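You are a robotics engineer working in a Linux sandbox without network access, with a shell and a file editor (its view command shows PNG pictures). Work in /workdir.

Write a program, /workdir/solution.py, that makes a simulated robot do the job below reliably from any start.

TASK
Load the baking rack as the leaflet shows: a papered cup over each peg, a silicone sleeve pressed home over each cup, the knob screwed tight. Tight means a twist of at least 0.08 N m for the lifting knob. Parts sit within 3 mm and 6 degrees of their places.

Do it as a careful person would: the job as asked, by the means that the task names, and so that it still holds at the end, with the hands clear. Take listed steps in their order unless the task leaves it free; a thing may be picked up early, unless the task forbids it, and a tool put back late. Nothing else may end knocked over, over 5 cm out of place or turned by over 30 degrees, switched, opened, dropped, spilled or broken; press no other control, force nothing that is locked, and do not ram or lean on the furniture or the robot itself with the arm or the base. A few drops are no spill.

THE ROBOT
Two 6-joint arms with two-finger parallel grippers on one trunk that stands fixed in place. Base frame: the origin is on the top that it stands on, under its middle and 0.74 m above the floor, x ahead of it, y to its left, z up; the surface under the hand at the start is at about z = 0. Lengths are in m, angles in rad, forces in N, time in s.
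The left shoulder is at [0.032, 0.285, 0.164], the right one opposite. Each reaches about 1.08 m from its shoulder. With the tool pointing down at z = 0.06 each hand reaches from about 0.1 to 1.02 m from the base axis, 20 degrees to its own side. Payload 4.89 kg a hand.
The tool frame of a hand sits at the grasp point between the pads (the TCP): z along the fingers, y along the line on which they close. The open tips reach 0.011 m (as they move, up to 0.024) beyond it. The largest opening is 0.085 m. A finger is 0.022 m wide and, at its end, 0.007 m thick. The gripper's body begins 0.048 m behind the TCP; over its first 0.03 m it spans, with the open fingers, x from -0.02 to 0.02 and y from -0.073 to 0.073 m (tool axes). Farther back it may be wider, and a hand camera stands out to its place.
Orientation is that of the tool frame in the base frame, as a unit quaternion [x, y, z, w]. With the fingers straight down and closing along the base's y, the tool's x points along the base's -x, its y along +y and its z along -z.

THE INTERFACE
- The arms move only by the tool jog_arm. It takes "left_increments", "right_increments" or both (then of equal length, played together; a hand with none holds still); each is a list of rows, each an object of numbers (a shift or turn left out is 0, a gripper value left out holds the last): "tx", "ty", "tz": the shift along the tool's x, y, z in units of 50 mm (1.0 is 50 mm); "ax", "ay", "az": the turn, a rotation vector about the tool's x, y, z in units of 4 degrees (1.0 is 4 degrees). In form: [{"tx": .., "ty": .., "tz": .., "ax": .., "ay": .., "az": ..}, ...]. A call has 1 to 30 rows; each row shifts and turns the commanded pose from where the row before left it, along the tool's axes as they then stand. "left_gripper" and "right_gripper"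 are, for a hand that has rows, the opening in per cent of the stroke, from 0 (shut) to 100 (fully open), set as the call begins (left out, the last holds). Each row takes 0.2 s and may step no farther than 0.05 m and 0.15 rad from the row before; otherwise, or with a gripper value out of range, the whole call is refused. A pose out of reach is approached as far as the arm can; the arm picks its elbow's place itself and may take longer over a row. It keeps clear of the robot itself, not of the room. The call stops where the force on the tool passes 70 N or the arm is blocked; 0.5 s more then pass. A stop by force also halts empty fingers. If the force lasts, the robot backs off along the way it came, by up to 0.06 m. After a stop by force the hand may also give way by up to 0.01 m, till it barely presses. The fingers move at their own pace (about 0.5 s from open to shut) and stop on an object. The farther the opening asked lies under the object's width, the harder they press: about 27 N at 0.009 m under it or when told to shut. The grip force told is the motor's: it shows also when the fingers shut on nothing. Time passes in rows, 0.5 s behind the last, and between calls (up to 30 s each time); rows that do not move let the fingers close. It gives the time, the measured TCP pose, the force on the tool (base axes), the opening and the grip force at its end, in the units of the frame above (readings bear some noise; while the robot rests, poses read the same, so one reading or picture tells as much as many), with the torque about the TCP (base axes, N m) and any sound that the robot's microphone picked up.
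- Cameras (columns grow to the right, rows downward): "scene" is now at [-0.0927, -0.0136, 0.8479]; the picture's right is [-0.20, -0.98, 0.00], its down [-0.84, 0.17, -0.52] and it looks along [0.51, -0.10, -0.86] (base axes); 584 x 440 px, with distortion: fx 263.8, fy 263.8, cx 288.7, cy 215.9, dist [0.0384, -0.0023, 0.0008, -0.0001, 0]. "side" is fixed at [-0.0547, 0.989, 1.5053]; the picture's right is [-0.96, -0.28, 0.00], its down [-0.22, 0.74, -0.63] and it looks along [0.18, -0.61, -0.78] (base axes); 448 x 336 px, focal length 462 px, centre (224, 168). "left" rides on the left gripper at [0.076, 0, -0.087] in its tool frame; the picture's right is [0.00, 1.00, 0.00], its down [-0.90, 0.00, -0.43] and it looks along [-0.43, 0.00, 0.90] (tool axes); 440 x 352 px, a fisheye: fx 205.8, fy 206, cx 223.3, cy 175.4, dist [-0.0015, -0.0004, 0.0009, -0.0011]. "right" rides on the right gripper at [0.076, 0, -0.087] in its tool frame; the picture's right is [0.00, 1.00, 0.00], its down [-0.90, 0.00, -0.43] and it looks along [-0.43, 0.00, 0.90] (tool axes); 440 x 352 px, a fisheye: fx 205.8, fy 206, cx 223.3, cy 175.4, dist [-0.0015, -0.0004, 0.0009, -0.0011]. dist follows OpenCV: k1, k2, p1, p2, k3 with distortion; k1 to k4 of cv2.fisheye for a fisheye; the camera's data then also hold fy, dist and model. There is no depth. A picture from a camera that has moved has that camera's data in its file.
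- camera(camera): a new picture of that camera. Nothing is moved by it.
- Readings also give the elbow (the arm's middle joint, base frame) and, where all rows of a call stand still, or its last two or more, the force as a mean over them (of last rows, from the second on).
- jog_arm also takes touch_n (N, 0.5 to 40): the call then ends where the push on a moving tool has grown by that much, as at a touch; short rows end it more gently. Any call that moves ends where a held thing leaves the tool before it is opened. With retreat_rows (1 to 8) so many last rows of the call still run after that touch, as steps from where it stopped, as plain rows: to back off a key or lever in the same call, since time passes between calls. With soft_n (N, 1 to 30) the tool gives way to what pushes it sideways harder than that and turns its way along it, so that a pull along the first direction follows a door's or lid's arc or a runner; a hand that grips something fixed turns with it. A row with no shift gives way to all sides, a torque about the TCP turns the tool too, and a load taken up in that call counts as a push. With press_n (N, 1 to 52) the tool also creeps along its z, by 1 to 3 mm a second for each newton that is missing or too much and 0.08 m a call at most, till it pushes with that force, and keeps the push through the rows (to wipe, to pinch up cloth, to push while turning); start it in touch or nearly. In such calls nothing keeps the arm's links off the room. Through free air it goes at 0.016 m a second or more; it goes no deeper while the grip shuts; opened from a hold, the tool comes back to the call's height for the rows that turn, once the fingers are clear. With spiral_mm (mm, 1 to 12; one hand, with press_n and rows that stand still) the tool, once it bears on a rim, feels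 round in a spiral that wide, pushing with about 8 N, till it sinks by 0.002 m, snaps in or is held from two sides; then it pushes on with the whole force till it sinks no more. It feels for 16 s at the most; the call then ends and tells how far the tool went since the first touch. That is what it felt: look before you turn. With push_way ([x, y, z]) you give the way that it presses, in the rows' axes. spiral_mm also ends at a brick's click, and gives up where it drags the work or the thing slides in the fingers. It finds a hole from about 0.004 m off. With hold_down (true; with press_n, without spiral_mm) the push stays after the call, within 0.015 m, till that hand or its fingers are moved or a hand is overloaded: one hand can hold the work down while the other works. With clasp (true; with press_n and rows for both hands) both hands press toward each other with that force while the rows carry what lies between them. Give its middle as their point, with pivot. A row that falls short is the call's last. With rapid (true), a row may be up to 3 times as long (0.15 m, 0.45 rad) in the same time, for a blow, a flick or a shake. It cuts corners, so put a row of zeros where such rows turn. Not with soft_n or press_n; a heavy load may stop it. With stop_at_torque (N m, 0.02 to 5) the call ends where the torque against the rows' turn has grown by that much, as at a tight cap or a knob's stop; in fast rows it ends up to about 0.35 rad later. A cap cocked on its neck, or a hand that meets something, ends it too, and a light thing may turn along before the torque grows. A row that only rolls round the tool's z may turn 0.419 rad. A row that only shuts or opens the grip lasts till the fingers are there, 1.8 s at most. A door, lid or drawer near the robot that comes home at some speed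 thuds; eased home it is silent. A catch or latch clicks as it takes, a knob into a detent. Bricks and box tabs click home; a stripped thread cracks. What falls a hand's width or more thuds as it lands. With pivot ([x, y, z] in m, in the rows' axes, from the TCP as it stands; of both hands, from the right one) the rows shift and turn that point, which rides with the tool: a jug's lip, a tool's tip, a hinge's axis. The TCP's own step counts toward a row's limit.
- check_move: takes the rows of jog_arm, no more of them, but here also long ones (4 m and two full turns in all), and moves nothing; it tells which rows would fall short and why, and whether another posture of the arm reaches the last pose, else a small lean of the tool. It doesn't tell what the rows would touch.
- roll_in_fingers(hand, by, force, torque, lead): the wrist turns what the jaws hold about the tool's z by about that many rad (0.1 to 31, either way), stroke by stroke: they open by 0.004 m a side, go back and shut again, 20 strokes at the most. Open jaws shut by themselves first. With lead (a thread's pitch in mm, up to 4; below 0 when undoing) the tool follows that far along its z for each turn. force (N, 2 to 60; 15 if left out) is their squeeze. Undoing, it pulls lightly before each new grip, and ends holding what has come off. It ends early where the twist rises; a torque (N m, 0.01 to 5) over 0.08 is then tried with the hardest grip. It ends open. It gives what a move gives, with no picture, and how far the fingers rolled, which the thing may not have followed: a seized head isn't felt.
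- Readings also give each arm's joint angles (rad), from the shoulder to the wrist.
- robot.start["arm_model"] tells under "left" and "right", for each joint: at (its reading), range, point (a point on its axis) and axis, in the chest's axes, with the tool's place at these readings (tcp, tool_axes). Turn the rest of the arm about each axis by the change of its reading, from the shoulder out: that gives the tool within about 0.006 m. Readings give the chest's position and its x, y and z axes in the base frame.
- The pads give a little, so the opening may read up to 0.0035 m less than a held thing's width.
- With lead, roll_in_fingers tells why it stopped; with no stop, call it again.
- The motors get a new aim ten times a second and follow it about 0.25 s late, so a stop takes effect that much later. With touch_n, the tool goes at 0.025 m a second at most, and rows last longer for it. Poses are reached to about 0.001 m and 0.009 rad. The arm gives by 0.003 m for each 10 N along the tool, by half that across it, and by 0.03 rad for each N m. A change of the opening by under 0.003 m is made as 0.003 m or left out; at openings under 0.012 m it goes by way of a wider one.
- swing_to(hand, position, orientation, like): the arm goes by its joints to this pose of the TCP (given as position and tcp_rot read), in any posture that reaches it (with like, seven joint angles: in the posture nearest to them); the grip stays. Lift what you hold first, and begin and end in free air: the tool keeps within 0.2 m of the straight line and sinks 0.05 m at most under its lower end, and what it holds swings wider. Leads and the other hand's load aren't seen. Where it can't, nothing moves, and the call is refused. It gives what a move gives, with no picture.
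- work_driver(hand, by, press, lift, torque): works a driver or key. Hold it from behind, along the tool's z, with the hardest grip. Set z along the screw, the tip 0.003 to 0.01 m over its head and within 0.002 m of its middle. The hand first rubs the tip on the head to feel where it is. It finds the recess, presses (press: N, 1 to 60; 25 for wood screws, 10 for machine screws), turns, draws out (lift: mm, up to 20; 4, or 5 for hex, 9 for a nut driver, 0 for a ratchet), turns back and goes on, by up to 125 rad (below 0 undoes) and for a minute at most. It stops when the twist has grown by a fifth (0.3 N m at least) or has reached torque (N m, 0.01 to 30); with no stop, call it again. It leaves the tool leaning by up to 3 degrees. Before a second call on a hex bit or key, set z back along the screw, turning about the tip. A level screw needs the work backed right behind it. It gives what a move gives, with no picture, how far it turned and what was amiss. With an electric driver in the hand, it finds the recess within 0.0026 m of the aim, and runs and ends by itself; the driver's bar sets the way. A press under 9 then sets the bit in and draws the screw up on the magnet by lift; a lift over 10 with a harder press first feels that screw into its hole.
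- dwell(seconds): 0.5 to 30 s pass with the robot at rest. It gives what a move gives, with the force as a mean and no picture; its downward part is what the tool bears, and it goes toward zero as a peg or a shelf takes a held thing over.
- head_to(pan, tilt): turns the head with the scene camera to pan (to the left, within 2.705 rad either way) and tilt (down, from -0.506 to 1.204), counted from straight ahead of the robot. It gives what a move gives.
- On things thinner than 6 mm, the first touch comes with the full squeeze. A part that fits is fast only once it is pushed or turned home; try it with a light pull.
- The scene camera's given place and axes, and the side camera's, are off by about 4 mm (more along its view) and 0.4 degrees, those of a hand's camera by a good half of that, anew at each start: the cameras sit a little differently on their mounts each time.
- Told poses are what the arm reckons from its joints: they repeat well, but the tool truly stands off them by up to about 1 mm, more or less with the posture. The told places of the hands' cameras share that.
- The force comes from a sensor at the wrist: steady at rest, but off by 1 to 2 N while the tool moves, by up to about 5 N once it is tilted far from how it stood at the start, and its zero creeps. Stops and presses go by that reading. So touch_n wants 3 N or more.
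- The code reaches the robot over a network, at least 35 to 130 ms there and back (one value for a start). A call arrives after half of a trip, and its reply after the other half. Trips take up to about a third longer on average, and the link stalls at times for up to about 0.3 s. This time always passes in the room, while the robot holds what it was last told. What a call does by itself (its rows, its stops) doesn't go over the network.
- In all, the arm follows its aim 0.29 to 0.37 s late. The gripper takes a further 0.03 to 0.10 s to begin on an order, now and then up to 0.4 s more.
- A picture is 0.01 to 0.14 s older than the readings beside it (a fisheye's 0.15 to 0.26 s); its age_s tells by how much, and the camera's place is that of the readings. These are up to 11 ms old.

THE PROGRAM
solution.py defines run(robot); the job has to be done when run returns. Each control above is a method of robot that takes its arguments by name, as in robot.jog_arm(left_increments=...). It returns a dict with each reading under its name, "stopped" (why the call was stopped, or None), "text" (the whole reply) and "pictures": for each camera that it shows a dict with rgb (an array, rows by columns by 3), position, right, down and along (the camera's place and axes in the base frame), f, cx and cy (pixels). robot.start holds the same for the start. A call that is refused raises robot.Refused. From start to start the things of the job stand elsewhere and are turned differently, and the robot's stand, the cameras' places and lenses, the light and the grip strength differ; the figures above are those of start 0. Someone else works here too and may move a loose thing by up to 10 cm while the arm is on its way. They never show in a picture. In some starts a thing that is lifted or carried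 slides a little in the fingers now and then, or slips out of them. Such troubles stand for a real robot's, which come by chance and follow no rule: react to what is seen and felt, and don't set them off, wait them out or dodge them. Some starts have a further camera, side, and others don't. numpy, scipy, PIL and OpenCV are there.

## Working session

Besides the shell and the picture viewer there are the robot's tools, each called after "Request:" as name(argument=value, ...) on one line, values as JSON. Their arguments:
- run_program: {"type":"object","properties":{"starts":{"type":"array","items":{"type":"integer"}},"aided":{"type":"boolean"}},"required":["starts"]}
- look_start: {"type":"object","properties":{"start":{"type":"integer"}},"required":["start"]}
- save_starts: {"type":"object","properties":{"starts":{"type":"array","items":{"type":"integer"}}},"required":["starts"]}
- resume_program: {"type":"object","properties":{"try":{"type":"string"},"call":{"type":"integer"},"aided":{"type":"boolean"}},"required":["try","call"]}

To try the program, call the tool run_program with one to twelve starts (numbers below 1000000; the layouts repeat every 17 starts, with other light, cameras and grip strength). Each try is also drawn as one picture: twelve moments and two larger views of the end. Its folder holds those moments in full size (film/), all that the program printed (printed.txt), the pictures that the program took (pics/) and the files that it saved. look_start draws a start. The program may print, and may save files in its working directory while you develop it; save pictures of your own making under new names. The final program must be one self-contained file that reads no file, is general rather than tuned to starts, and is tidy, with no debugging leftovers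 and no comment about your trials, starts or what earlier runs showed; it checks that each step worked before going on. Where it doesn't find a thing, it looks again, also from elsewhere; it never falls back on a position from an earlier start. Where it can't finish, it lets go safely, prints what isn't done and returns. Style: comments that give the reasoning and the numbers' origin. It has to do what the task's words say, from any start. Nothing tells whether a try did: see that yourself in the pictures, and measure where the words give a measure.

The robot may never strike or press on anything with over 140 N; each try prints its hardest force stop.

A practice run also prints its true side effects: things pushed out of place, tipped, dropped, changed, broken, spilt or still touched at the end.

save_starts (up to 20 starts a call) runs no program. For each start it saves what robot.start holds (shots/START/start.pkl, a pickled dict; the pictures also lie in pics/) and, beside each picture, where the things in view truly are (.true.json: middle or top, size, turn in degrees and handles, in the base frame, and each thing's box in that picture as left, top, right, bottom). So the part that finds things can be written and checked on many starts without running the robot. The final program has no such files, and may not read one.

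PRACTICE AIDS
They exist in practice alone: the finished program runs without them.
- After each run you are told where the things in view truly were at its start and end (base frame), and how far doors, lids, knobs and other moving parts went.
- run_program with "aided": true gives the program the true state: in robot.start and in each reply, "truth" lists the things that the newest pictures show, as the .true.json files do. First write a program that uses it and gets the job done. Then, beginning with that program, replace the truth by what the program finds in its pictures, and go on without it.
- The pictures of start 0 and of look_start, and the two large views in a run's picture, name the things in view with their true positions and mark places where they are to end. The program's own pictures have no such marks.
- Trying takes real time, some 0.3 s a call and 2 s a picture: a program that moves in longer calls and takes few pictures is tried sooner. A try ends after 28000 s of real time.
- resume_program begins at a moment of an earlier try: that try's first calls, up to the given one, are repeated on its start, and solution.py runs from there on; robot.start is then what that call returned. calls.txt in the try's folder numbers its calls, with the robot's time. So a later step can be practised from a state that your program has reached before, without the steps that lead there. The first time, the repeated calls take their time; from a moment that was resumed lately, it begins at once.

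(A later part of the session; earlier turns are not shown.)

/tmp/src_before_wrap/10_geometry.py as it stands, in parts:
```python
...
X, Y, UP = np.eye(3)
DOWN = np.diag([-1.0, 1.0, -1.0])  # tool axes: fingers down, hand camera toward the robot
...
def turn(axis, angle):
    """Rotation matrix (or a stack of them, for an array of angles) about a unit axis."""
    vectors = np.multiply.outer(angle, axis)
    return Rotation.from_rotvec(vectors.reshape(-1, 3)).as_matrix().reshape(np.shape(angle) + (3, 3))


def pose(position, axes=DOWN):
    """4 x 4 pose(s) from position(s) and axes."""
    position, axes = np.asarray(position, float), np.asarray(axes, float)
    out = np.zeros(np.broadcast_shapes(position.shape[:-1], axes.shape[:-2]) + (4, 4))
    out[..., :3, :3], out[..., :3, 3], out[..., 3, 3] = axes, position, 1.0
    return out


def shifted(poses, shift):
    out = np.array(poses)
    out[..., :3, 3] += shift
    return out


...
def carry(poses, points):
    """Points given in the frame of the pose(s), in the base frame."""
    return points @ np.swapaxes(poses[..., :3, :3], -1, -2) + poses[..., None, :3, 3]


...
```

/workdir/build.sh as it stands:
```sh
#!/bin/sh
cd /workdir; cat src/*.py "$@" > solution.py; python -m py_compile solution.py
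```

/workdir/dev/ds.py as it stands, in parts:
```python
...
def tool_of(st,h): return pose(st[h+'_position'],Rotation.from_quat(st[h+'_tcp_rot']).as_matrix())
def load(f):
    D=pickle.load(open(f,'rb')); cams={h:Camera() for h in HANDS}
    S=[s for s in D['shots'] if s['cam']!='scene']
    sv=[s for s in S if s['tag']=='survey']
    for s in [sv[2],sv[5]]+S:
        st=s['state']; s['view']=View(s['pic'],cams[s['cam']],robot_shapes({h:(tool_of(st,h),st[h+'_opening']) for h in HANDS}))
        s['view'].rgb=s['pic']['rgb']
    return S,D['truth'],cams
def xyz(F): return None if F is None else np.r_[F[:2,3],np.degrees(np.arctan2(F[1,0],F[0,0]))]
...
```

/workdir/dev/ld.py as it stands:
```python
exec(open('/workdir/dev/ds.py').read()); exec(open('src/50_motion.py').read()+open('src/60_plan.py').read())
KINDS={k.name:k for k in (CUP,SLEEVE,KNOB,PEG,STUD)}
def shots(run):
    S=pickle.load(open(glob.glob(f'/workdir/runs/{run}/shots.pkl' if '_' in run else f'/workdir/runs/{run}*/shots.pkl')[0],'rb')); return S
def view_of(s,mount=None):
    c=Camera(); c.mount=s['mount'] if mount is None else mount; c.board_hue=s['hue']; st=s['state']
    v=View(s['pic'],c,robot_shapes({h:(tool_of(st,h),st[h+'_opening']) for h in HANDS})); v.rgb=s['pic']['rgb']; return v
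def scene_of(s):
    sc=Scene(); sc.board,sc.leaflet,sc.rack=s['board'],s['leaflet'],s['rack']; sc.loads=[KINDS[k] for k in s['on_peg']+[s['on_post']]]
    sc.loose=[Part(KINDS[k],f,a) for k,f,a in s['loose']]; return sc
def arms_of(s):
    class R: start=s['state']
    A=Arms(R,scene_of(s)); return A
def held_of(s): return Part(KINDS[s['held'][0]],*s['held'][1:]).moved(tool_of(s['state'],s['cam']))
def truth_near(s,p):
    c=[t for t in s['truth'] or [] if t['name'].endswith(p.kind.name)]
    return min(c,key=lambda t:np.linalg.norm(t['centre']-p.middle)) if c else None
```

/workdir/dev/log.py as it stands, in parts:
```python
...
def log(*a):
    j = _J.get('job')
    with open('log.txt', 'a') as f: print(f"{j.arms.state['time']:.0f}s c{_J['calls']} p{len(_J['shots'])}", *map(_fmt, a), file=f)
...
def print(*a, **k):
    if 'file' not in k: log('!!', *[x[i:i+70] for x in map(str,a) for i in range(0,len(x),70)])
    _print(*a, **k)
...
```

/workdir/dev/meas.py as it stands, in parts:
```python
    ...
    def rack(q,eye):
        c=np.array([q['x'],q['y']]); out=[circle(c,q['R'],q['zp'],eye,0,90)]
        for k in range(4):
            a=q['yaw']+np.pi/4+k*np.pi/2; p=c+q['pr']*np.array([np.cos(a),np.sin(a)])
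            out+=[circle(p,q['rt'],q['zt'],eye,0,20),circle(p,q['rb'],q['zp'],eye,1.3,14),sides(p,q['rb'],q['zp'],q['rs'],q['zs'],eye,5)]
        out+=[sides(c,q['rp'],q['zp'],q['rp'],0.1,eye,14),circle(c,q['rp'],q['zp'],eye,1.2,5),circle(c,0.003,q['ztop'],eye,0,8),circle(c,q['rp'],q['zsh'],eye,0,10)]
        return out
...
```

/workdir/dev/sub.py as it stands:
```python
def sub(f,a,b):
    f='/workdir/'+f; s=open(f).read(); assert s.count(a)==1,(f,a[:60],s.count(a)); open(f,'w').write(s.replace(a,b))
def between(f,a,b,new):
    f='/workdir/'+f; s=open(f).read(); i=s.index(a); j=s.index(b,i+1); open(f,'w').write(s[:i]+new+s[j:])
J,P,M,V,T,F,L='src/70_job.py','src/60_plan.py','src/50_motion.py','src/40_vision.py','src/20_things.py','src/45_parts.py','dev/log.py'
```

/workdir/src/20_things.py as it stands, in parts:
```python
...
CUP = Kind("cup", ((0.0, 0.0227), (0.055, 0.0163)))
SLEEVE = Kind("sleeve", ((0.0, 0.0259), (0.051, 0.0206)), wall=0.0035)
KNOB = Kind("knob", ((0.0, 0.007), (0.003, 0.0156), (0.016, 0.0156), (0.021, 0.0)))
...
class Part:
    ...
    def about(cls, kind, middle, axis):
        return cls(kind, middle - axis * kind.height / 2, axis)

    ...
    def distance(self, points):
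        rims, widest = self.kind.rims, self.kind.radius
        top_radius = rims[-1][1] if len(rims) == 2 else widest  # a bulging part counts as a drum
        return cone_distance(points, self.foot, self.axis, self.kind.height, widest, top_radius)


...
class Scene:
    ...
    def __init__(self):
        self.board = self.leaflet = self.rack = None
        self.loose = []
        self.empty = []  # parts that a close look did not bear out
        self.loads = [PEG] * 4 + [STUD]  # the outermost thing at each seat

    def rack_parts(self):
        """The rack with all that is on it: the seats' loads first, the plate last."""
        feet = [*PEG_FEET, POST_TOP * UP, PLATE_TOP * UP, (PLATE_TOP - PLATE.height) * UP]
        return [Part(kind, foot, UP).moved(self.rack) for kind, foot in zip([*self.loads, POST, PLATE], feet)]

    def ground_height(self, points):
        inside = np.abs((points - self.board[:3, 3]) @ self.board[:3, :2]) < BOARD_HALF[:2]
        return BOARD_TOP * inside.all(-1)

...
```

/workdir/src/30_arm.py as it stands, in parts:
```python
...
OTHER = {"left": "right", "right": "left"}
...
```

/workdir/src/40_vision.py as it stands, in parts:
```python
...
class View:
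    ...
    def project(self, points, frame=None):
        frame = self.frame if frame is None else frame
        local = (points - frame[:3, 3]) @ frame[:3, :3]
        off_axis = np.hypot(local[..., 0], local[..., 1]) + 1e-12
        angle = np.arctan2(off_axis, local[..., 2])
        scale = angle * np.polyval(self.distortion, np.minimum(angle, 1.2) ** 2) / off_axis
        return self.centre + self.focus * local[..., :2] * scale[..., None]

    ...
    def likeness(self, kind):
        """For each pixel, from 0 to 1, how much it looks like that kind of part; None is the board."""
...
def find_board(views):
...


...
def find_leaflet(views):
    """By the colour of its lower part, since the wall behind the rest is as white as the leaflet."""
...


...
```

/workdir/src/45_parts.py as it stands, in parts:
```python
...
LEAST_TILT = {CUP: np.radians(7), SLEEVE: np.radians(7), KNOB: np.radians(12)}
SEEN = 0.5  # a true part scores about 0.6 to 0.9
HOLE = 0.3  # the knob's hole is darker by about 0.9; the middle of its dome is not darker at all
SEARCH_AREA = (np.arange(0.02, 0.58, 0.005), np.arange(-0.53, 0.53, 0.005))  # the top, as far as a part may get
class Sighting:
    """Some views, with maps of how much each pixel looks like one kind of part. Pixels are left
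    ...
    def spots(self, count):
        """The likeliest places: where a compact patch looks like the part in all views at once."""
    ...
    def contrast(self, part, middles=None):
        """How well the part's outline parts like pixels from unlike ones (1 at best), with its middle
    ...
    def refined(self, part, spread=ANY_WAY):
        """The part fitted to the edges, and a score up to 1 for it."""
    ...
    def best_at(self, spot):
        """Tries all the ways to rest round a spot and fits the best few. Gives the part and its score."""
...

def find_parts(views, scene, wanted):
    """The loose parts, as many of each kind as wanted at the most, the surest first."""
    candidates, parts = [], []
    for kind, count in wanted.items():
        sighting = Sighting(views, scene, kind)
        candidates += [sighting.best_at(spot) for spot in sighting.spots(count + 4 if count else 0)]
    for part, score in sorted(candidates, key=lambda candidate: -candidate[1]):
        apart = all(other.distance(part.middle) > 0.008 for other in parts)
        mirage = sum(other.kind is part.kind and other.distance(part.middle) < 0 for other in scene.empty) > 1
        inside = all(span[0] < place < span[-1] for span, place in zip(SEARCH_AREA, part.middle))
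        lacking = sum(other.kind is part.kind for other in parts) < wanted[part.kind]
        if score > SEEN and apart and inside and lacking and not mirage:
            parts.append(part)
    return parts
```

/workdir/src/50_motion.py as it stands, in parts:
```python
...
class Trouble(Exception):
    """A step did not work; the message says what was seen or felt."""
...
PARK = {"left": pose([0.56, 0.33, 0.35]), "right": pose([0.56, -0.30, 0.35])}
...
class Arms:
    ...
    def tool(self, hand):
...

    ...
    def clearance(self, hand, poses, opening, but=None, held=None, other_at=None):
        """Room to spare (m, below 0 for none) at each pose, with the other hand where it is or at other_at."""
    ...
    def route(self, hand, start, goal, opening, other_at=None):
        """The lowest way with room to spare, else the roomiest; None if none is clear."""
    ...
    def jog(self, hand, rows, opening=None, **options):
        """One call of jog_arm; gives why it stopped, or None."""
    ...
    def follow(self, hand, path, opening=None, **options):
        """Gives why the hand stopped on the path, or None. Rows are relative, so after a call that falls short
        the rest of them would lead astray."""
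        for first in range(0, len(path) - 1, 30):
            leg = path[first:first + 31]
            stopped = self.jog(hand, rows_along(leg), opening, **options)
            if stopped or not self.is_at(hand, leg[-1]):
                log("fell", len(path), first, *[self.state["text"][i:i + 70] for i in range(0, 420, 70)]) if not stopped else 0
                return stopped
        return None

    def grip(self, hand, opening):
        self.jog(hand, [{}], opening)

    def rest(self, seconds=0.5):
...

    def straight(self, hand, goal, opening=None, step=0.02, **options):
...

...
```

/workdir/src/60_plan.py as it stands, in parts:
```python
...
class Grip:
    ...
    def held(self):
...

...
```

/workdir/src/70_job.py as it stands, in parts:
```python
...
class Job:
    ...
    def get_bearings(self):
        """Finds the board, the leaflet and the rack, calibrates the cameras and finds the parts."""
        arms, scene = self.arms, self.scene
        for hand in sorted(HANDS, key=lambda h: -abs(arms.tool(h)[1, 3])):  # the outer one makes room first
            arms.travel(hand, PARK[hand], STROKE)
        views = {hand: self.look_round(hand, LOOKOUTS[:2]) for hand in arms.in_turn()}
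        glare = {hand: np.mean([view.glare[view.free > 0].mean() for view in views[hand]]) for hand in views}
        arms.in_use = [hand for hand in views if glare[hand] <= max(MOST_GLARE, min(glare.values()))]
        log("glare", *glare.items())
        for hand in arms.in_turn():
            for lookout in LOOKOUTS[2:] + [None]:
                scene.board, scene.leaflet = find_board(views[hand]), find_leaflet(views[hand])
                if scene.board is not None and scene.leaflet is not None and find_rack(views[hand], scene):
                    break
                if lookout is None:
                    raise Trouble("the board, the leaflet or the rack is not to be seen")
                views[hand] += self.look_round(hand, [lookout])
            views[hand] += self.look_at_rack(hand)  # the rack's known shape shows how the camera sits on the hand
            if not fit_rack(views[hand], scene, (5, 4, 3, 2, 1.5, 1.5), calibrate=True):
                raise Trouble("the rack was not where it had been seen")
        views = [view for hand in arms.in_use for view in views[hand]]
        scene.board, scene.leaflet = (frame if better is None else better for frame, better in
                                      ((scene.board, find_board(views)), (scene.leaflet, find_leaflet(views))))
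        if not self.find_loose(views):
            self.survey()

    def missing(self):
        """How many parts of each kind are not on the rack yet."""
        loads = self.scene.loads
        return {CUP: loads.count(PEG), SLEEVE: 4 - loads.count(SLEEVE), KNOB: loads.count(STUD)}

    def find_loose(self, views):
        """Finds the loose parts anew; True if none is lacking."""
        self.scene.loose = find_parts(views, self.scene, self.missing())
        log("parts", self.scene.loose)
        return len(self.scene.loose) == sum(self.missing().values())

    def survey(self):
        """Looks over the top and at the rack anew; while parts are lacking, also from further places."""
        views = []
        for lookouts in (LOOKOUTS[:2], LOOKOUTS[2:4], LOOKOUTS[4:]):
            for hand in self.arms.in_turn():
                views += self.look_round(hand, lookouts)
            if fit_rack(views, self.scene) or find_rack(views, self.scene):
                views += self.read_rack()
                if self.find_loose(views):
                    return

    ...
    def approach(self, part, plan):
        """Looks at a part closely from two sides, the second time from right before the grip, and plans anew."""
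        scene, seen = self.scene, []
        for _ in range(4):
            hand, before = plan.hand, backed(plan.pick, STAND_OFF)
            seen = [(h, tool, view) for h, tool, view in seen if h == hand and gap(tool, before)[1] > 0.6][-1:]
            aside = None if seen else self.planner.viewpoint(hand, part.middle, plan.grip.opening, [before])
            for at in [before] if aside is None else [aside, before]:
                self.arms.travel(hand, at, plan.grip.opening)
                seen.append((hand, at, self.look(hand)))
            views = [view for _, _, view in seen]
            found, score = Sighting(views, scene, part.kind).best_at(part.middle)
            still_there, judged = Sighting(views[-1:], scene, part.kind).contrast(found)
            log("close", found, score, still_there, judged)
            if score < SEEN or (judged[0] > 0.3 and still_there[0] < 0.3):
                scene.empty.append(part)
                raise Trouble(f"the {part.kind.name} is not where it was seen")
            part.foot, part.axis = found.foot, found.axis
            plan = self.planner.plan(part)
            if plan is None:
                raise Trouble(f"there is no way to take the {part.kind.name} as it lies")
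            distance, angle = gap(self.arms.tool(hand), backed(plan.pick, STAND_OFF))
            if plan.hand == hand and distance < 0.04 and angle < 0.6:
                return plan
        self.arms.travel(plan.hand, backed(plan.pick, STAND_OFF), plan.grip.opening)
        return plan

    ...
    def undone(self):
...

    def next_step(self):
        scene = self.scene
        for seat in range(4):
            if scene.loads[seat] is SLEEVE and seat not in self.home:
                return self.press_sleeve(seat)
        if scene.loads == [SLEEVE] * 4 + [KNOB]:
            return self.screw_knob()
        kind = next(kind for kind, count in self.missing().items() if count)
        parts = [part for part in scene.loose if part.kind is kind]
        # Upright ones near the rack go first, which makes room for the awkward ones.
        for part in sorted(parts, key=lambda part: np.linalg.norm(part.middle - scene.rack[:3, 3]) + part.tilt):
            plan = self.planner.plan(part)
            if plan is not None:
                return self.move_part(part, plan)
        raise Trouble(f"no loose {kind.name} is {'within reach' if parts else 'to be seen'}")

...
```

View /workdir/runs/028_start1001/film.png

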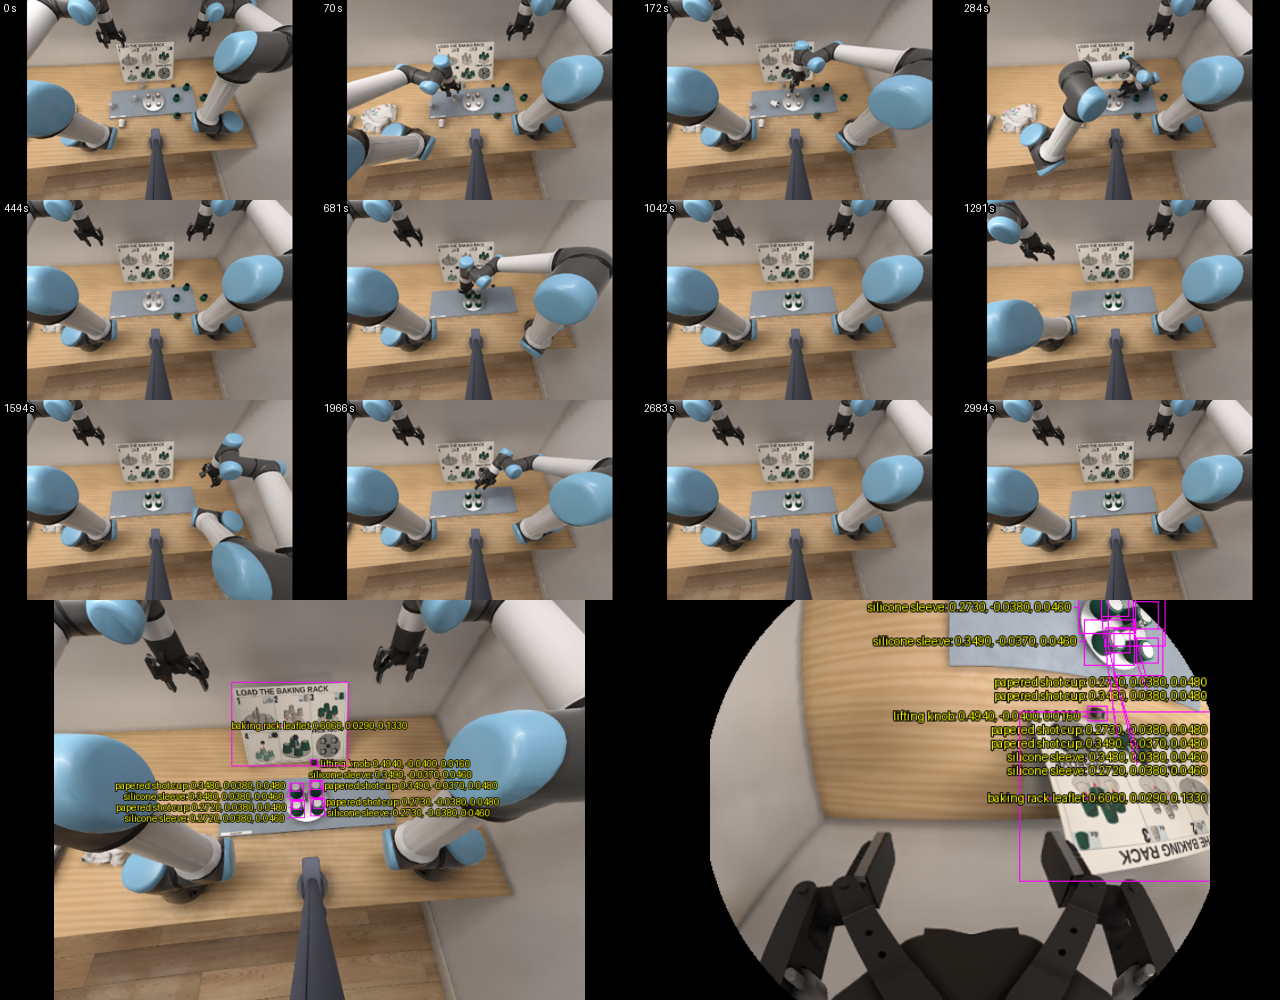

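```bash
cd /workdir && python - <<'E'
exec(open('/workdir/dev/ld.py').read())
S=shots('028_start1001'); pickle.dump(S[:130],open('/tmp/k1001.pkl','wb'))
ims=[]
for i in (100,101,109,110,111,119,120,95):
    s=S[i]; v=view_of(s); t=[t for t in s['truth'] if t['name'].endswith('knob')]
    print(i,s['cam'],tool_of(s['state'],s['cam'])[:3,[3,2]].T.ravel().round(2),t and {k:t[0][k] for k in t[0] if k not in('name','box')})
    c=v.project(np.array([.496,-.04,.016])).astype(int); lo=np.clip(c-40,0,[360,272])
    ims.append(cv2.resize(v.rgb[lo[1]:lo[1]+80,lo[0]:lo[0]+80,::-1],None,fx=4,fy=4,interpolation=cv2.INTER_CUBIC))
print(xyz(S[100]['leaflet']))
cv2.imwrite('v/a.png',np.vstack([np.hstack(ims[:4]),np.hstack(ims[4:])]))
E
```

```text
100 right [ 0.48 -0.07  0.11  0.17  0.3  -0.94] {'centre': [0.494, -0.04, 0.016], 'size': [0.032, 0.032, 0.021], 'yaw': 80.0, 'tilt': 90, 'foot_top_z': [-0.002, 0.034]}
101 right [ 0.44 -0.04  0.09  0.58 -0.02 -0.81] {'centre': [0.494, -0.04, 0.016], 'size': [0.032, 0.032, 0.021], 'yaw': 80.0, 'tilt': 90, 'foot_top_z': [-0.002, 0.034]}
109 right [ 0.48 -0.07  0.11  0.17  0.29 -0.94] {'centre': [0.494, -0.04, 0.016], 'size': [0.032, 0.032, 0.021], 'yaw': 80.0, 'tilt': 90, 'foot_top_z': [-0.002, 0.034]}
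110 right [ 0.44 -0.04  0.1   0.58  0.   -0.82] {'centre': [0.494, -0.04, 0.016], 'size': [0.032, 0.032, 0.021], 'yaw': 80.0, 'tilt': 90, 'foot_top_z': [-0.002, 0.034]}
111 right [ 0.5  -0.04  0.11 -0.04 -0.   -1.  ] {'centre': [0.494, -0.04, 0.016], 'size': [0.032, 0.032, 0.021], 'yaw': 80.0, 'tilt': 90, 'foot_top_z': [-0.002, 0.034]}
119 right [ 0.48 -0.07  0.11  0.17  0.3  -0.94] {'centre': [0.494, -0.04, 0.016], 'size': [0.032, 0.032, 0.021], 'yaw': 80.0, 'tilt': 90, 'foot_top_z': [-0.002, 0.034]}
120 right [ 0.43 -0.03  0.09  0.64 -0.12 -0.76] {'centre': [0.494, -0.04, 0.016], 'size': [0.032, 0.032, 0.021], 'yaw': 80.0, 'tilt': 90, 'foot_top_z': [-0.002, 0.034]}
95 left [ 0.34  0.33  0.3  -0.    0.   -1.  ] {'centre': [0.494, -0.04, 0.016], 'size': [0.032, 0.032, 0.021], 'yaw': 80.0, 'tilt': 90, 'foot_top_z': [-0.002, 0.034]}
[ 0.5105  0.0299 -0.0379]
```

View /workdir/v/a.png

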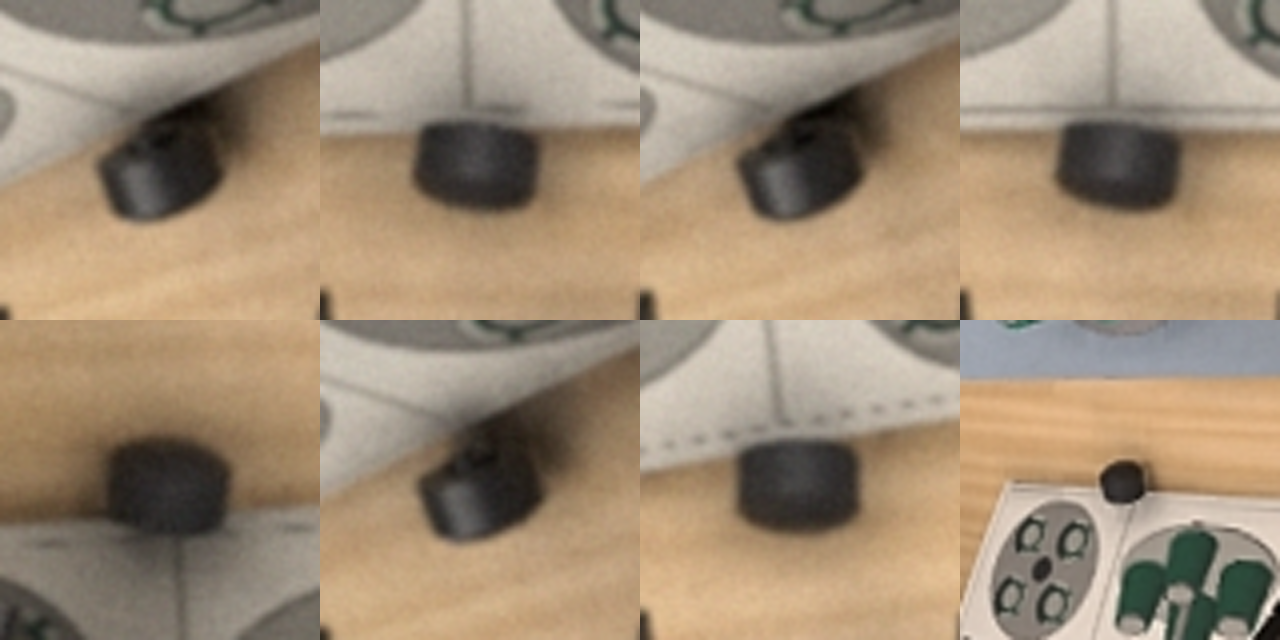

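```bash
cd /workdir && cat > dev/k.py <<'E'
exec(open('/workdir/dev/ld.py').read())
S=pickle.load(open('/tmp/k1001.pkl','rb'))
def show(p): return f"{(p.middle*1000).round().astype(int)} {p.axis.round(2)}"
for idx in ([100,101],[109,110],[109,111],[119,120],list(range(93,100))):
    sc=scene_of(S[idx[-1]]); vs=[view_of(S[i]) for i in idx]
    for mode in ('mask','nomask'):
        si=Sighting(vs,sc,KNOB)
        if mode=='nomask': si.maps=[np.float32(np.dstack([v.likeness(KNOB)*v.free,v.free])) for v in vs]
        p,s=si.best_at(np.array([.496,-.041,.016])); t=Part.about(KNOB,np.array([.494,-.04,.016]),np.array([-1,0.1,0])/1.005); t2,s2=si.refined(t)
        print(idx[:2],mode,show(p),'%.2f'%s,'| true',show(t2),'%.2f'%s2,si.contrast(t2)[0].round(2))
ims=[]
for i in (100,101,111,120):
    v=view_of(S[i]); c=v.project(np.array([.496,-.04,.016])).astype(int); lo=np.clip(c-40,0,[360,272]); m=Sighting([v],sc,KNOB).maps[0]
    im=np.dstack([v.likeness(KNOB),v.likeness(KNOB),np.maximum(v.likeness(KNOB),.4*(1-m[...,1]))])*255
    ims.append(cv2.resize(im[lo[1]:lo[1]+80,lo[0]:lo[0]+80],None,fx=4,fy=4,interpolation=cv2.INTER_NEAREST))
cv2.imwrite('v/a.png',np.hstack(ims))
E
python dev/k.py
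```

```text
[100, 101] mask [498 -39  14] [ 0.24 -0.08  0.97] 0.50 | true [494 -38  15] [-0.99  0.12  0.  ] 0.50 [0.48]
[100, 101] nomask [496 -38  16] [ 0.99 -0.11 -0.03] 0.56 | true [494 -38  15] [-0.99  0.12  0.  ] 0.52 [0.51]
[109, 110] mask [498 -39  13] [ 0.27 -0.06  0.96] 0.47 | true [494 -39  16] [-0.99  0.13 -0.01] 0.48 [0.46]
[109, 110] nomask [497 -38  15] [ 0.86 -0.08  0.51] 0.52 | true [494 -39  16] [-0.99  0.13 -0.01] 0.49 [0.49]
[109, 111] mask [499 -40  16] [-0.31 -0.11  0.95] 0.49 | true [495 -39  17] [-0.99  0.16  0.01] 0.50 [0.5]
[109, 111] nomask [499 -40  16] [-0.31 -0.11  0.95] 0.47 | true [495 -39  17] [-0.99  0.16  0.01] 0.47 [0.44]
[119, 120] mask [496 -39  16] [ 0.99 -0.16 -0.01] 0.54 | true [494 -38  15] [-0.99  0.15  0.02] 0.48 [0.47]
[119, 120] nomask [496 -39  16] [ 0.99 -0.16 -0.01] 0.55 | true [494 -38  15] [-0.99  0.15  0.02] 0.50 [0.51]
[93, 94] mask [496 -40  16] [-0.53  0.01  0.85] 0.65 | true [494 -40  17] [-0.98  0.19  0.01] 0.63 [0.51]
[93, 94] nomask [496 -40  16] [-0.53  0.01  0.85] 0.69 | true [494 -40  17] [-0.98  0.19  0.01] 0.71 [0.67][ WARN:0@2.532] global loadsave.cpp:1063 imwrite_ Unsupported depth image for selected encoder is fallbacked to CV_8U.
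```

View /workdir/v/a.png

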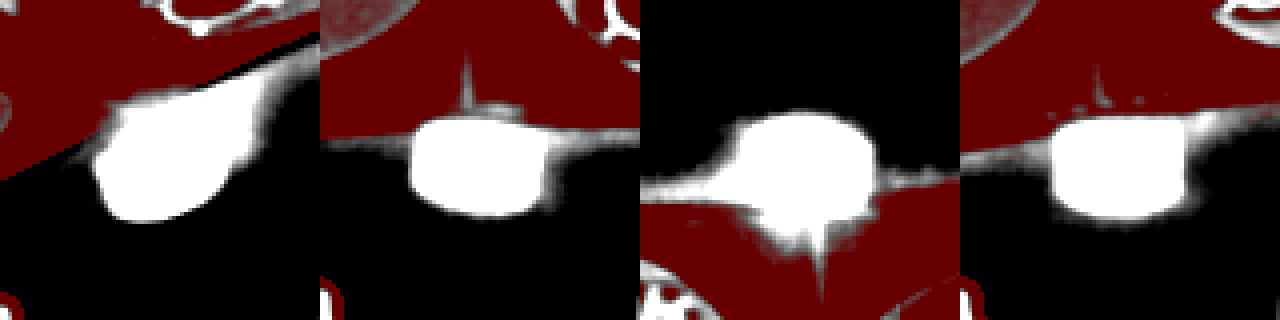

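```bash
cd /workdir && python - <<'E'
import glob,re,numpy as np
ok={};bad=[];sl=[]
for f in sorted(glob.glob('runs/01[2-9]_*/log.txt')+glob.glob('runs/02*/log.txt')):
    L=open(f).read().split('\n')
    for i,l in enumerate(L):
        m=re.search(r'close <(\w+) .*> ([\d.]+) \[(.*)\] \[(.*)\]',l)
        if m:
            if 'not where it was seen' in L[i+1]: bad.append((m[1],round(float(m[2]),2),round(float(m[3]),2),round(float(m[4]),1)))
            else: ok.setdefault(m[1],[]).append((float(m[2]),float(m[3])))
        if 'slipped' in l:
            g=next(x for x in L[i::-1] if ' grip ' in x); sl.append((int(l.split()[1][1:])-int(g.split()[1][1:]),int(l.split()[0][:-1])-int(g.split()[0][:-1]),g.split()[5]))
for k,v in ok.items(): v=np.array(v); print(k,len(v),np.percentile(v[:,0],[0,1,5,50]).round(2),np.percentile(v[:,1],[0,1,5,50]).round(2))
print(sorted(bad,key=lambda b:b[1])); import collections; print(sorted(collections.Counter(sl).items()))
E
```

```text
cup 347 [0.51 0.56 0.65 0.81] [0.   0.41 0.49 0.87]
sleeve 321 [0.59 0.7  0.82 0.9 ] [0.48 0.55 0.67 0.83]
knob 125 [0.5  0.53 0.59 0.75] [0.36 0.38 0.42 0.66]
[('sleeve', 0.0, 0.02, 1.0), ('sleeve', 0.0, 0.04, 1.0), ('sleeve', 0.0, 0.0, 0.9), ('cup', 0.0, -0.02, 1.0), ('sleeve', 0.0, 0.12, 0.9), ('cup', 0.0, 0.24, 0.9), ('sleeve', 0.0, -0.07, 1.0), ('cup', 0.43, 0.35, 0.1), ('sleeve', 0.47, 0.0, 1.0), ('knob', 0.47, 0.55, 0.6), ('cup', 0.48, 0.57, 0.5), ('cup', 0.49, 0.62, 1.0), ('knob', 0.49, 0.49, 0.6)]
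[((1, 1, 'cup'), 1), ((1, 2, 'cup'), 5), ((1, 2, 'sleeve'), 1), ((2, 2, 'cup'), 1), ((2, 3, 'cup'), 8), ((2, 3, 'knob'), 2), ((2, 4, 'cup'), 2), ((2, 4, 'knob'), 1), ((2, 4, 'sleeve'), 1), ((2, 5, 'knob'), 1), ((2, 6, 'sleeve'), 1)]
```

```bash
cd /workdir && python - <<'E'
exec(open('dev/sub.py').read())
sub(M,'''                log("fell", len(path), first, *[self.state["text"][i:i + 70] for i in range(0, 420, 70)]) if not stopped else 0
''','''                log("fell", len(path), first, *[self.state["text"].replace("\\n", " ")[-300:][i:i + 60] for i in range(0, 300, 60)]) if not stopped and len(path) > 5 else 0
''')
sub(T,'''    def ground_height(self, points):''','''    def doubts(self, part):
        """How often a close look has not borne out such a part at this place."""
        return sum(other.kind is part.kind and other.distance(part.middle) < 0 for other in self.doubted)

    def ground_height(self, points):''')
sub(T,'self.empty = []  # parts that a close look did not bear out','self.doubted = []')
sub(F,'''SEEN = 0.5  # a true part scores about 0.6 to 0.9
''','''SEEN, FAINT = 0.5, 0.35  # a true part scores about 0.6 to 0.9, but less where it merges with a deep shadow
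''')
s=open(F).read(); i=s.index('def find_parts')
open(F,'w').write(s[:i]+'''def find_parts(views, scene, wanted):
    """The likeliest loose parts, as many of each kind as wanted at the most, and whether all are found beyond doubt."""
    candidates, parts, sure = [], [], 0
    for kind, count in wanted.items():
        sighting = Sighting(views, scene, kind)
        candidates += [sighting.best_at(spot) for spot in sighting.spots(count + 4 if count else 0)]
    candidates = [(part, score - 0.1 * scene.doubts(part)) for part, score in candidates if score > FAINT]
    for part, score in sorted(candidates, key=lambda candidate: -candidate[1]):
        apart = all(other.distance(part.middle) > 0.008 for other in parts + scene.rack_parts())
        inside = all(span[0] < place < span[-1] for span, place in zip(SEARCH_AREA, part.middle))
        if apart and inside and sum(other.kind is part.kind for other in parts) < wanted[part.kind]:
            parts.append(part)
            sure += score > SEEN
    return parts, sure == sum(wanted.values())
''')
between(J,'        views = [view for hand in arms.in_use','    def missing','''        if not self.find_loose([view for hand in arms.in_use for view in views[hand]]):
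            self.survey()

''')
between(J,'    def find_loose','    def survey','''    def find_loose(self, views):
        """Finds anew all that can be pushed about; True if no part is lacking or in doubt."""
        scene = self.scene
        scene.board, scene.leaflet = (frame if better is None else better for frame, better in
                                      ((scene.board, find_board(views)), (scene.leaflet, find_leaflet(views))))
        scene.loose, complete = find_parts(views, scene, self.missing())
        log("parts", complete, scene.loose)
        return complete

''')
sub(J,'''            if score < SEEN or (judged[0] > 0.3 and still_there[0] < 0.3):
                scene.empty.append(part)
''','''            least = FAINT if scene.doubts(part) else SEEN  # it has been looked for anew, and found here again
            if score < least or (judged[0] > 0.3 and still_there[0] < least - 0.2):
                scene.doubted.append(part)
''')
sub(J,'''        for part in sorted(parts, key=lambda part: np.linalg.norm(part.middle - scene.rack[:3, 3]) + part.tilt):
''','''        for part in sorted(parts, key=lambda p: (scene.doubts(p), np.linalg.norm(p.middle - scene.rack[:3, 3]) + p.tilt)):
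''')
E
cat > dev/drop.py <<'E'


# ---- development only: lets carried parts fall on purpose, to practise the recovery
import zlib
_hover, _next = Job.hover, Job.next_step
def _hover2(self, hand, grip, place, seat):
    arms, scene = self.arms, self.scene
    D = self.__dict__.setdefault('_d', dict(rng=np.random.default_rng(zlib.crc32(np.array(self.robot.start['left_position']).tobytes()) + SEED), n={CUP: 0, SLEEVE: 0, KNOB: 0}))
    rng, kind = D['rng'], grip.kind
    if seat is not None and D['n'][kind] < DROPS[kind] and rng.random() < (1 if kind is KNOB else 0.6):
        D['n'][kind] += 1
        goal = shifted(place, (scene.loads[seat].height + 0.02) * UP)
        mode = 'path'
        if rng.random() < 0.35:
            for _ in range(60):
                at = carry(scene.leaflet, np.array([[-rng.uniform(.03, .06), rng.uniform(-.2, .2), rng.uniform(.06, .09)]]))[0]
                g = pose(at, turn(Y, -rng.uniform(.2, .8)) @ turn(UP, rng.normal(0, .5)) @ DOWN)
                if arms.clearance(hand, g[None], grip.opening, held=arms.held[hand], other_at=PARK[OTHER[hand]])[0] > 0.004:
                    goal, mode = g, 'leaflet'; break
        path = arms.route(hand, arms.tool(hand), goal, grip.opening)
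        if path is not None:
            k = len(path) if mode == 'leaflet' else rng.integers(2, len(path) + 1)
            arms.follow(hand, path[:k]); arms.held[hand] = None
            arms.jog(hand, [{"tx": float(rng.normal(0, .05))}], grip.opening if kind is not SLEEVE else 0.03)
            arms.straight(hand, shifted(arms.tool(hand), 0.03 * UP)); arms.rest(1.0)
            if kind is SLEEVE: arms.rest(0.5)
            log('DROP', kind.name, mode, k, len(path), arms.tool(hand)[:3, 3])
            raise Trouble('dropped')
    return _hover(self, hand, grip, place, seat)
def _next2(self):
    key = (tuple(self.undone()), sum(self.__dict__.get('_d', {'n': {}})['n'].values()))
    self._same = self._same + 1 if getattr(self, '_key', None) == key else 0
    self._key = key
    if self._same > 7: log('STUCK'); raise SystemError('stuck')
    return _next(self)
Job.hover, Job.next_step = _hover2, _next2
MOST_STEPS = 120
SEED, DROPS = 0, {CUP: 2, SLEEVE: 2, KNOB: 3}
_run2 = run
def run(robot):
    try: _run2(robot)
    except SystemError: print('stuck')
E
./build.sh dev/log.py dev/drop.py && echo ok
```

```text
ok
```

Request:
run_program(starts=[400,401,402,403,404,405], aided=true)

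```text
start 400: the program ran to its end; ended at 1421 s after 817 calls; force stops 0; side effects: none; picture: runs/029_start400/film.png
truly, at the start (base frame, m): papered shot cup middle [0.155, 0.199, 0.019], turned -100.0 degrees; papered shot cup middle [0.454, 0.203, 0.028], turned 79.0 degrees; papered shot cup middle [0.334, 0.317, 0.039], turned -22.0 degrees; papered shot cup middle [0.37, 0.145, 0.039], turned 127.0 degrees; silicone sleeve middle [0.382, -0.165, 0.037], turned 85.0 degrees; silicone sleeve middle [0.344, -0.309, 0.037], turned -37.0 degrees; silicone sleeve middle [0.257, -0.349, 0.032], turned -29.0 degrees; silicone sleeve middle [0.458, -0.179, 0.026], turned 178.0 degrees; lifting knob middle [0.15, -0.109, 0.011], turned -106.0 degrees; baking rack leaflet middle [0.617, 0.011, 0.133], turned -89.0 degrees; baking rack middle [0.31, 0.0, 0.061], turned -90.0 degrees; baking work board middle [0.31, 0.0, 0.006], turned -90.0 degrees
truly, at the end (base frame, m): papered shot cup middle [0.272, -0.038, 0.048], turned -126.0 degrees; papered shot cup middle [0.271, 0.037, 0.048], turned 35.0 degrees; papered shot cup middle [0.35, -0.038, 0.048], turned -67.0 degrees; papered shot cup middle [0.348, 0.038, 0.048], turned 55.0 degrees; silicone sleeve middle [0.35, -0.038, 0.046], turned 20.0 degrees; silicone sleeve middle [0.272, -0.038, 0.046], turned 3.0 degrees; silicone sleeve middle [0.271, 0.037, 0.046], turned 55.0 degrees; silicone sleeve middle [0.348, 0.038, 0.046], turned 165.0 degrees; lifting knob middle [0.311, -0.024, 0.031], turned 137.0 degrees; baking rack middle [0.31, 0.0, 0.061], turned -90.0 degrees; baking work board middle [0.31, 0.0, 0.006], turned -90.0 degrees; baking rack leaflet middle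 [0.617, 0.011, 0.133], turned -89.0 degrees
Mishap: dropped.
Mishap: dropped.
Mishap: dropped.
Mishap: dropped.
Mishap: dropped.
Mishap: no loose knob is within reach.
Mishap: no loose knob is within reach.
Mishap: no loose knob is within reach.
Mishap: no loose knob is within reach.
Mishap: no loose knob is within reach.
Mishap: no loose knob is within reach.
Mishap: no loose knob is within reach.
Mishap: no loose knob is within reach.
stuck

start 401: the program ran to its end; ended at 319 s after 164 calls; force stops 0; side effects: none; picture: runs/029_start401/film.png
truly, at the start (base frame, m): papered shot cup middle [0.41, 0.215, 0.039], turned -102.0 degrees; papered shot cup middle [0.38, 0.303, 0.039], turned -93.0 degrees; papered shot cup middle [0.358, -0.078, 0.039], turned 110.0 degrees; papered shot cup middle [0.169, 0.231, 0.032], turned 151.0 degrees; silicone sleeve middle [0.17, -0.199, 0.031], turned -40.0 degrees; silicone sleeve middle [0.258, -0.307, 0.026], turned -178.0 degrees; silicone sleeve middle [0.456, -0.134, 0.026], turned 78.0 degrees; silicone sleeve middle [0.385, -0.319, 0.026], turned 77.0 degrees; lifting knob middle [0.248, -0.116, 0.022], turned -118.0 degrees; baking rack leaflet middle [0.613, 0.047, 0.133], turned -91.0 degrees; baking rack middle [0.31, 0.05, 0.061], turned -90.0 degrees; baking work board middle [0.31, 0.05, 0.006], turned -90.0 degrees
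truly, at the end (base frame, m): papered shot cup middle [0.348, 0.088, 0.048], turned -42.0 degrees; papered shot cup middle [0.272, 0.089, 0.048], turned 146.0 degrees; papered shot cup middle [0.349, 0.012, 0.048], turned -175.0 degrees; papered shot cup middle [0.367, -0.093, 0.039], turned 45.0 degrees; silicone sleeve middle [0.17, -0.199, 0.031], turned -40.0 degrees; silicone sleeve middle [0.258, -0.307, 0.026], turned -178.0 degrees; silicone sleeve middle [0.456, -0.134, 0.026], turned 78.0 degrees; silicone sleeve middle [0.385, -0.319, 0.026], turned 77.0 degrees; lifting knob middle [0.248, -0.116, 0.022], turned -118.0 degrees; baking rack middle [0.31, 0.05, 0.061], turned -90.0 degrees; baking work board middle [0.31, 0.05, 0.006], turned -90.0 degrees; baking rack leaflet middle [0.613, 0.047, 0.133], turned -91.0 degrees
 right hand.
Mishap: no clear way for the right hand.
Mishap: no clear way for the right hand.
Mishap: no clear way for the right hand.
Mishap: no clear way for the right hand.
Mishap: no clear way for the right hand.
Mishap: no clear way for the right hand.
Mishap: no clear way for the right hand.
Mishap: no clear way for the right hand.
Mishap: no clear way for the right hand.
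Mishap: no clear way for the right hand.
Mishap: no clear way for the right hand.
Mishap: no clear way for the right hand.
Mishap: no clear way for the right hand.
Mishap: no clear way for the right hand.
Mishap: no clear way for the right hand.
Mishap: no clear way for the right hand.
Mishap: no clear way for the right hand.
Mishap: no clear way for the right hand.
Mishap: no clear way for the right hand.
Mishap: no clear way for the right hand.
Mishap: no clear way for the right hand.
Mishap: no clear way for the right hand.
Mishap: no clear way for the right hand.
Mishap: no clear way for the right hand.
Mishap: no clear way for the right hand.
Mishap: no clear way for the right hand.
Mishap: no clear way for the right hand.
Mishap: no clear way for the right hand.
Mishap: no clear way for the right hand.
Mishap: no clear way for the right hand.
Mishap: no clear way for the right hand.
Mishap: no clear way for the right hand.
Mishap: no clear way for the right hand.
Mishap: no clear way for the right hand.
Mishap: no clear way for the right hand.
Mishap: no clear way for the right hand.
Mishap: no clear way for the right hand.
Mishap: no clear way for the right hand.
Mishap: no clear way for the right hand.
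Mishap: no clear way for the right hand.
Mishap: no clear way for the right hand.
Mishap: no clear way for the right hand.
Mishap: no clear way for the right hand.
Mishap: no clear way for the right hand.
Mishap: no clear way for the right hand.
Mishap: no clear way for the right hand.
Mishap: no clear way for the right hand.
Mishap: no clear way for the right hand.
Mishap: no clear way for the right hand.
Mishap: no clear way for the right hand.
Mishap: no clear way for the right hand.
Mishap: no clear way for the right hand.
Mishap: no clear way for the right hand.
Mishap: no clear way for the right hand.
Mishap: no clear way for the right hand.
Mishap: no clear way for the right hand.
Mishap: no clear way for the right hand.
Could not park: no clear way for the right hand.
Not done: 1 of the cups not on a peg; 4 of the sleeves not pressed home; the knob not screwed tight.

start 402: the program ran to its end; ended at 1545 s after 876 calls; force stops 0; side effects: none; picture: runs/029_start402/film.png
truly, at the start (base frame, m): papered shot cup middle [0.405, 0.105, 0.019], turned -86.0 degrees; papered shot cup middle [0.146, 0.186, 0.039], turned 36.0 degrees; papered shot cup middle [0.352, 0.263, 0.039], turned -161.0 degrees; papered shot cup middle [0.271, 0.272, 0.039], turned -175.0 degrees; silicone sleeve middle [0.408, -0.282, 0.026], turned -84.0 degrees; silicone sleeve middle [0.31, -0.198, 0.037], turned 62.0 degrees; silicone sleeve middle [0.27, -0.288, 0.037], turned 100.0 degrees; silicone sleeve middle [0.173, -0.325, 0.037], turned 46.0 degrees; lifting knob middle [0.152, -0.205, 0.022], turned -63.0 degrees; baking rack leaflet middle [0.527, -0.025, 0.133], turned -91.0 degrees; baking rack middle [0.26, -0.05, 0.061], turned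 -90.0 degrees; baking work board middle [0.26, -0.05, 0.006], turned -90.0 degrees
truly, at the end (base frame, m): papered shot cup middle [0.297, -0.089, 0.048], turned 0.0 degrees; papered shot cup middle [0.221, -0.087, 0.048], turned -38.0 degrees; papered shot cup middle [0.223, -0.011, 0.048], turned 65.0 degrees; papered shot cup middle [0.298, -0.013, 0.048], turned -170.0 degrees; silicone sleeve middle [0.221, -0.087, 0.046], turned 55.0 degrees; silicone sleeve middle [0.297, -0.089, 0.046], turned 87.0 degrees; silicone sleeve middle [0.298, -0.013, 0.046], turned 21.0 degrees; silicone sleeve middle [0.223, -0.011, 0.046], turned 57.0 degrees; lifting knob middle [0.403, 0.09, 0.016], turned 179.0 degrees; baking rack middle [0.26, -0.05, 0.061], turned -90.0 degrees; baking work board middle [0.26, -0.05, 0.006], turned -90.0 degrees; baking rack leaflet middle [0.527, -0.024, 0.133], turned -91.0 degrees
Mishap: the cup slipped out of the left hand.
Mishap: dropped.
Mishap: the fingers shut to 0 mm on the sleeve.
Mishap: dropped.
Mishap: dropped.
Mishap: dropped.
Mishap: dropped.
Mishap: the knob is not where it was seen.
Mishap: no loose knob is within reach.
Mishap: there is no way to take the knob as it lies.
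Mishap: no loose knob is within reach.
Mishap: no loose knob is within reach.
Mishap: no loose knob is within reach.
Mishap: there is no way to take the knob as it lies.
stuck

start 403: the program ran to its end; ended at 1818 s after 1036 calls; force stops 0; side effects: none; picture: runs/029_start403/film.png
truly, at the start (base frame, m): papered shot cup middle [0.409, 0.248, 0.039], turned -132.0 degrees; papered shot cup middle [0.258, 0.421, 0.039], turned 153.0 degrees; papered shot cup middle [0.244, 0.339, 0.039], turned -68.0 degrees; papered shot cup middle [0.36, 0.415, 0.039], turned -47.0 degrees; silicone sleeve middle [0.333, -0.16, 0.037], turned -152.0 degrees; silicone sleeve middle [0.451, -0.035, 0.031], turned 120.0 degrees; silicone sleeve middle [0.231, -0.054, 0.037], turned -36.0 degrees; silicone sleeve middle [0.235, -0.205, 0.037], turned 106.0 degrees; lifting knob middle [0.306, -0.249, 0.011], turned -76.0 degrees; baking rack leaflet middle [0.615, 0.045, 0.133], turned -87.0 degrees; baking rack middle [0.31, 0.1, 0.061], turned -90.0 degrees
truly, at the end (base frame, m): papered shot cup middle [0.349, 0.063, 0.048], turned -164.0 degrees; papered shot cup middle [0.273, 0.061, 0.048], turned 18.0 degrees; papered shot cup middle [0.273, 0.139, 0.048], turned -56.0 degrees; papered shot cup middle [0.348, 0.139, 0.048], turned -14.0 degrees; silicone sleeve middle [0.273, 0.139, 0.046], turned -58.0 degrees; silicone sleeve middle [0.348, 0.139, 0.046], turned -168.0 degrees; silicone sleeve middle [0.273, 0.061, 0.046], turned -33.0 degrees; silicone sleeve middle [0.349, 0.063, 0.046], turned 176.0 degrees; lifting knob middle [0.334, 0.101, 0.037], turned 127.0 degrees; baking rack middle [0.31, 0.1, 0.061], turned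 -90.0 degrees; baking work board middle [0.31, 0.1, 0.006], turned -90.0 degrees; baking rack leaflet middle [0.615, 0.045, 0.133], turned -87.0 degrees
Mishap: dropped.
Mishap: dropped.
Mishap: the cup slipped out of the left hand.
Mishap: the fingers shut to 0 mm on the sleeve.
Mishap: dropped.
Mishap: dropped.
Mishap: dropped.
Mishap: no loose knob is to be seen.
Mishap: no loose knob is within reach.
Mishap: no loose knob is to be seen.
Mishap: no loose knob is to be seen.
Mishap: no loose knob is within reach.
Mishap: no loose knob is to be seen.
Mishap: no loose knob is within reach.
Mishap: no loose knob is within reach.
stuck

start 404: the program ran to its end; ended at 1869 s after 1044 calls; force stops 0; side effects: none; picture: runs/029_start404/film.png
truly, at the start (base frame, m): papered shot cup middle [0.175, 0.361, 0.033], turned 78.0 degrees; papered shot cup middle [0.421, 0.271, 0.039], turned 174.0 degrees; papered shot cup middle [0.452, 0.002, 0.032], turned 124.0 degrees; papered shot cup middle [0.331, 0.382, 0.039], turned -146.0 degrees; silicone sleeve middle [0.356, -0.281, 0.026], turned 177.0 degrees; silicone sleeve middle [0.219, -0.243, 0.033], turned -32.0 degrees; silicone sleeve middle [0.178, -0.034, 0.032], turned -15.0 degrees; silicone sleeve middle [0.438, -0.122, 0.033], turned -97.0 degrees; lifting knob middle [0.26, -0.032, 0.022], turned 67.0 degrees; baking rack leaflet middle [0.615, 0.057, 0.133], turned -90.0 degrees
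truly, at the end (base frame, m): papered shot cup middle [0.272, 0.062, 0.048], turned -12.0 degrees; papered shot cup middle [0.349, 0.139, 0.048], turned -136.0 degrees; papered shot cup middle [0.348, 0.062, 0.048], turned 78.0 degrees; papered shot cup middle [0.272, 0.137, 0.048], turned 135.0 degrees; silicone sleeve middle [0.272, 0.062, 0.046], turned -122.0 degrees; silicone sleeve middle [0.272, 0.137, 0.046], turned 29.0 degrees; silicone sleeve middle [0.349, 0.139, 0.046], turned -137.0 degrees; silicone sleeve middle [0.348, 0.062, 0.046], turned -126.0 degrees; lifting knob middle [0.51, 0.24, 0.014], turned -67.0 degrees; baking rack middle [0.31, 0.1, 0.061], turned -90.0 degrees; baking work board middle [0.31, 0.1, 0.006], turned -90.0 degrees; baking rack leaflet middle [0.615, 0.057, 0.133], turned -90.0 degrees
Mishap: dropped.
Mishap: the cup slipped out of the left hand.
Mishap: dropped.
Mishap: dropped.
Mishap: dropped.
Mishap: dropped.
Mishap: dropped.
Mishap: the knob is not where it was seen.
Mishap: the knob is not where it was seen.
Mishap: the knob is not where it was seen.
Mishap: the knob is not where it was seen.
Mishap: the knob is not where it was seen.
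Mishap: the knob is not where it was seen.
Mishap: the knob is not where it was seen.
Mishap: the knob is not where it was seen.
stuck

start 405: the program ran to its end; ended at 921 s after 474 calls; force stops 0; side effects: none; picture: runs/029_start405/film.png
truly, at the start (base frame, m): papered shot cup middle [0.391, 0.313, 0.039], turned -104.0 degrees; papered shot cup middle [0.158, 0.208, 0.019], turned 97.0 degrees; papered shot cup middle [0.29, 0.191, 0.039], turned -53.0 degrees; papered shot cup middle [0.281, 0.328, 0.039], turned -162.0 degrees; silicone sleeve middle [0.174, -0.258, 0.032], turned -144.0 degrees; silicone sleeve middle [0.45, -0.222, 0.031], turned -176.0 degrees; silicone sleeve middle [0.309, -0.175, 0.037], turned -31.0 degrees; silicone sleeve middle [0.446, -0.129, 0.032], turned -78.0 degrees; lifting knob middle [0.27, -0.315, 0.022], turned -155.0 degrees; baking rack leaflet middle [0.603, -0.022, 0.133], turned -90.0 degrees; baking rack middle [0.31, 0.0, 0.061], turned -90.0 degrees
truly, at the end (base frame, m): papered shot cup middle [0.273, 0.038, 0.048], turned -149.0 degrees; papered shot cup middle [0.272, -0.039, 0.048], turned 14.0 degrees; papered shot cup middle [0.348, 0.039, 0.048], turned 3.0 degrees; papered shot cup middle [0.49, 0.098, 0.019], turned 171.0 degrees; silicone sleeve middle [0.174, -0.258, 0.032], turned -144.0 degrees; silicone sleeve middle [0.45, -0.222, 0.031], turned -176.0 degrees; silicone sleeve middle [0.309, -0.175, 0.037], turned -31.0 degrees; silicone sleeve middle [0.446, -0.129, 0.032], turned -78.0 degrees; lifting knob middle [0.27, -0.315, 0.022], turned -155.0 degrees; baking rack middle [0.31, 0.0, 0.061], turned -90.0 degrees; baking work board middle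 [0.31, 0.0, 0.006], turned -90.0 degrees; baking rack leaflet middle [0.604, -0.022, 0.133], turned -90.0 degrees
Mishap: dropped.
Mishap: dropped.
Mishap: no loose cup is within reach.
Mishap: no loose cup is within reach.
Mishap: no loose cup is within reach.
Mishap: no loose cup is within reach.
Mishap: no loose cup is within reach.
Mishap: no loose cup is within reach.
Mishap: no loose cup is within reach.
Mishap: no loose cup is within reach.
stuck
```

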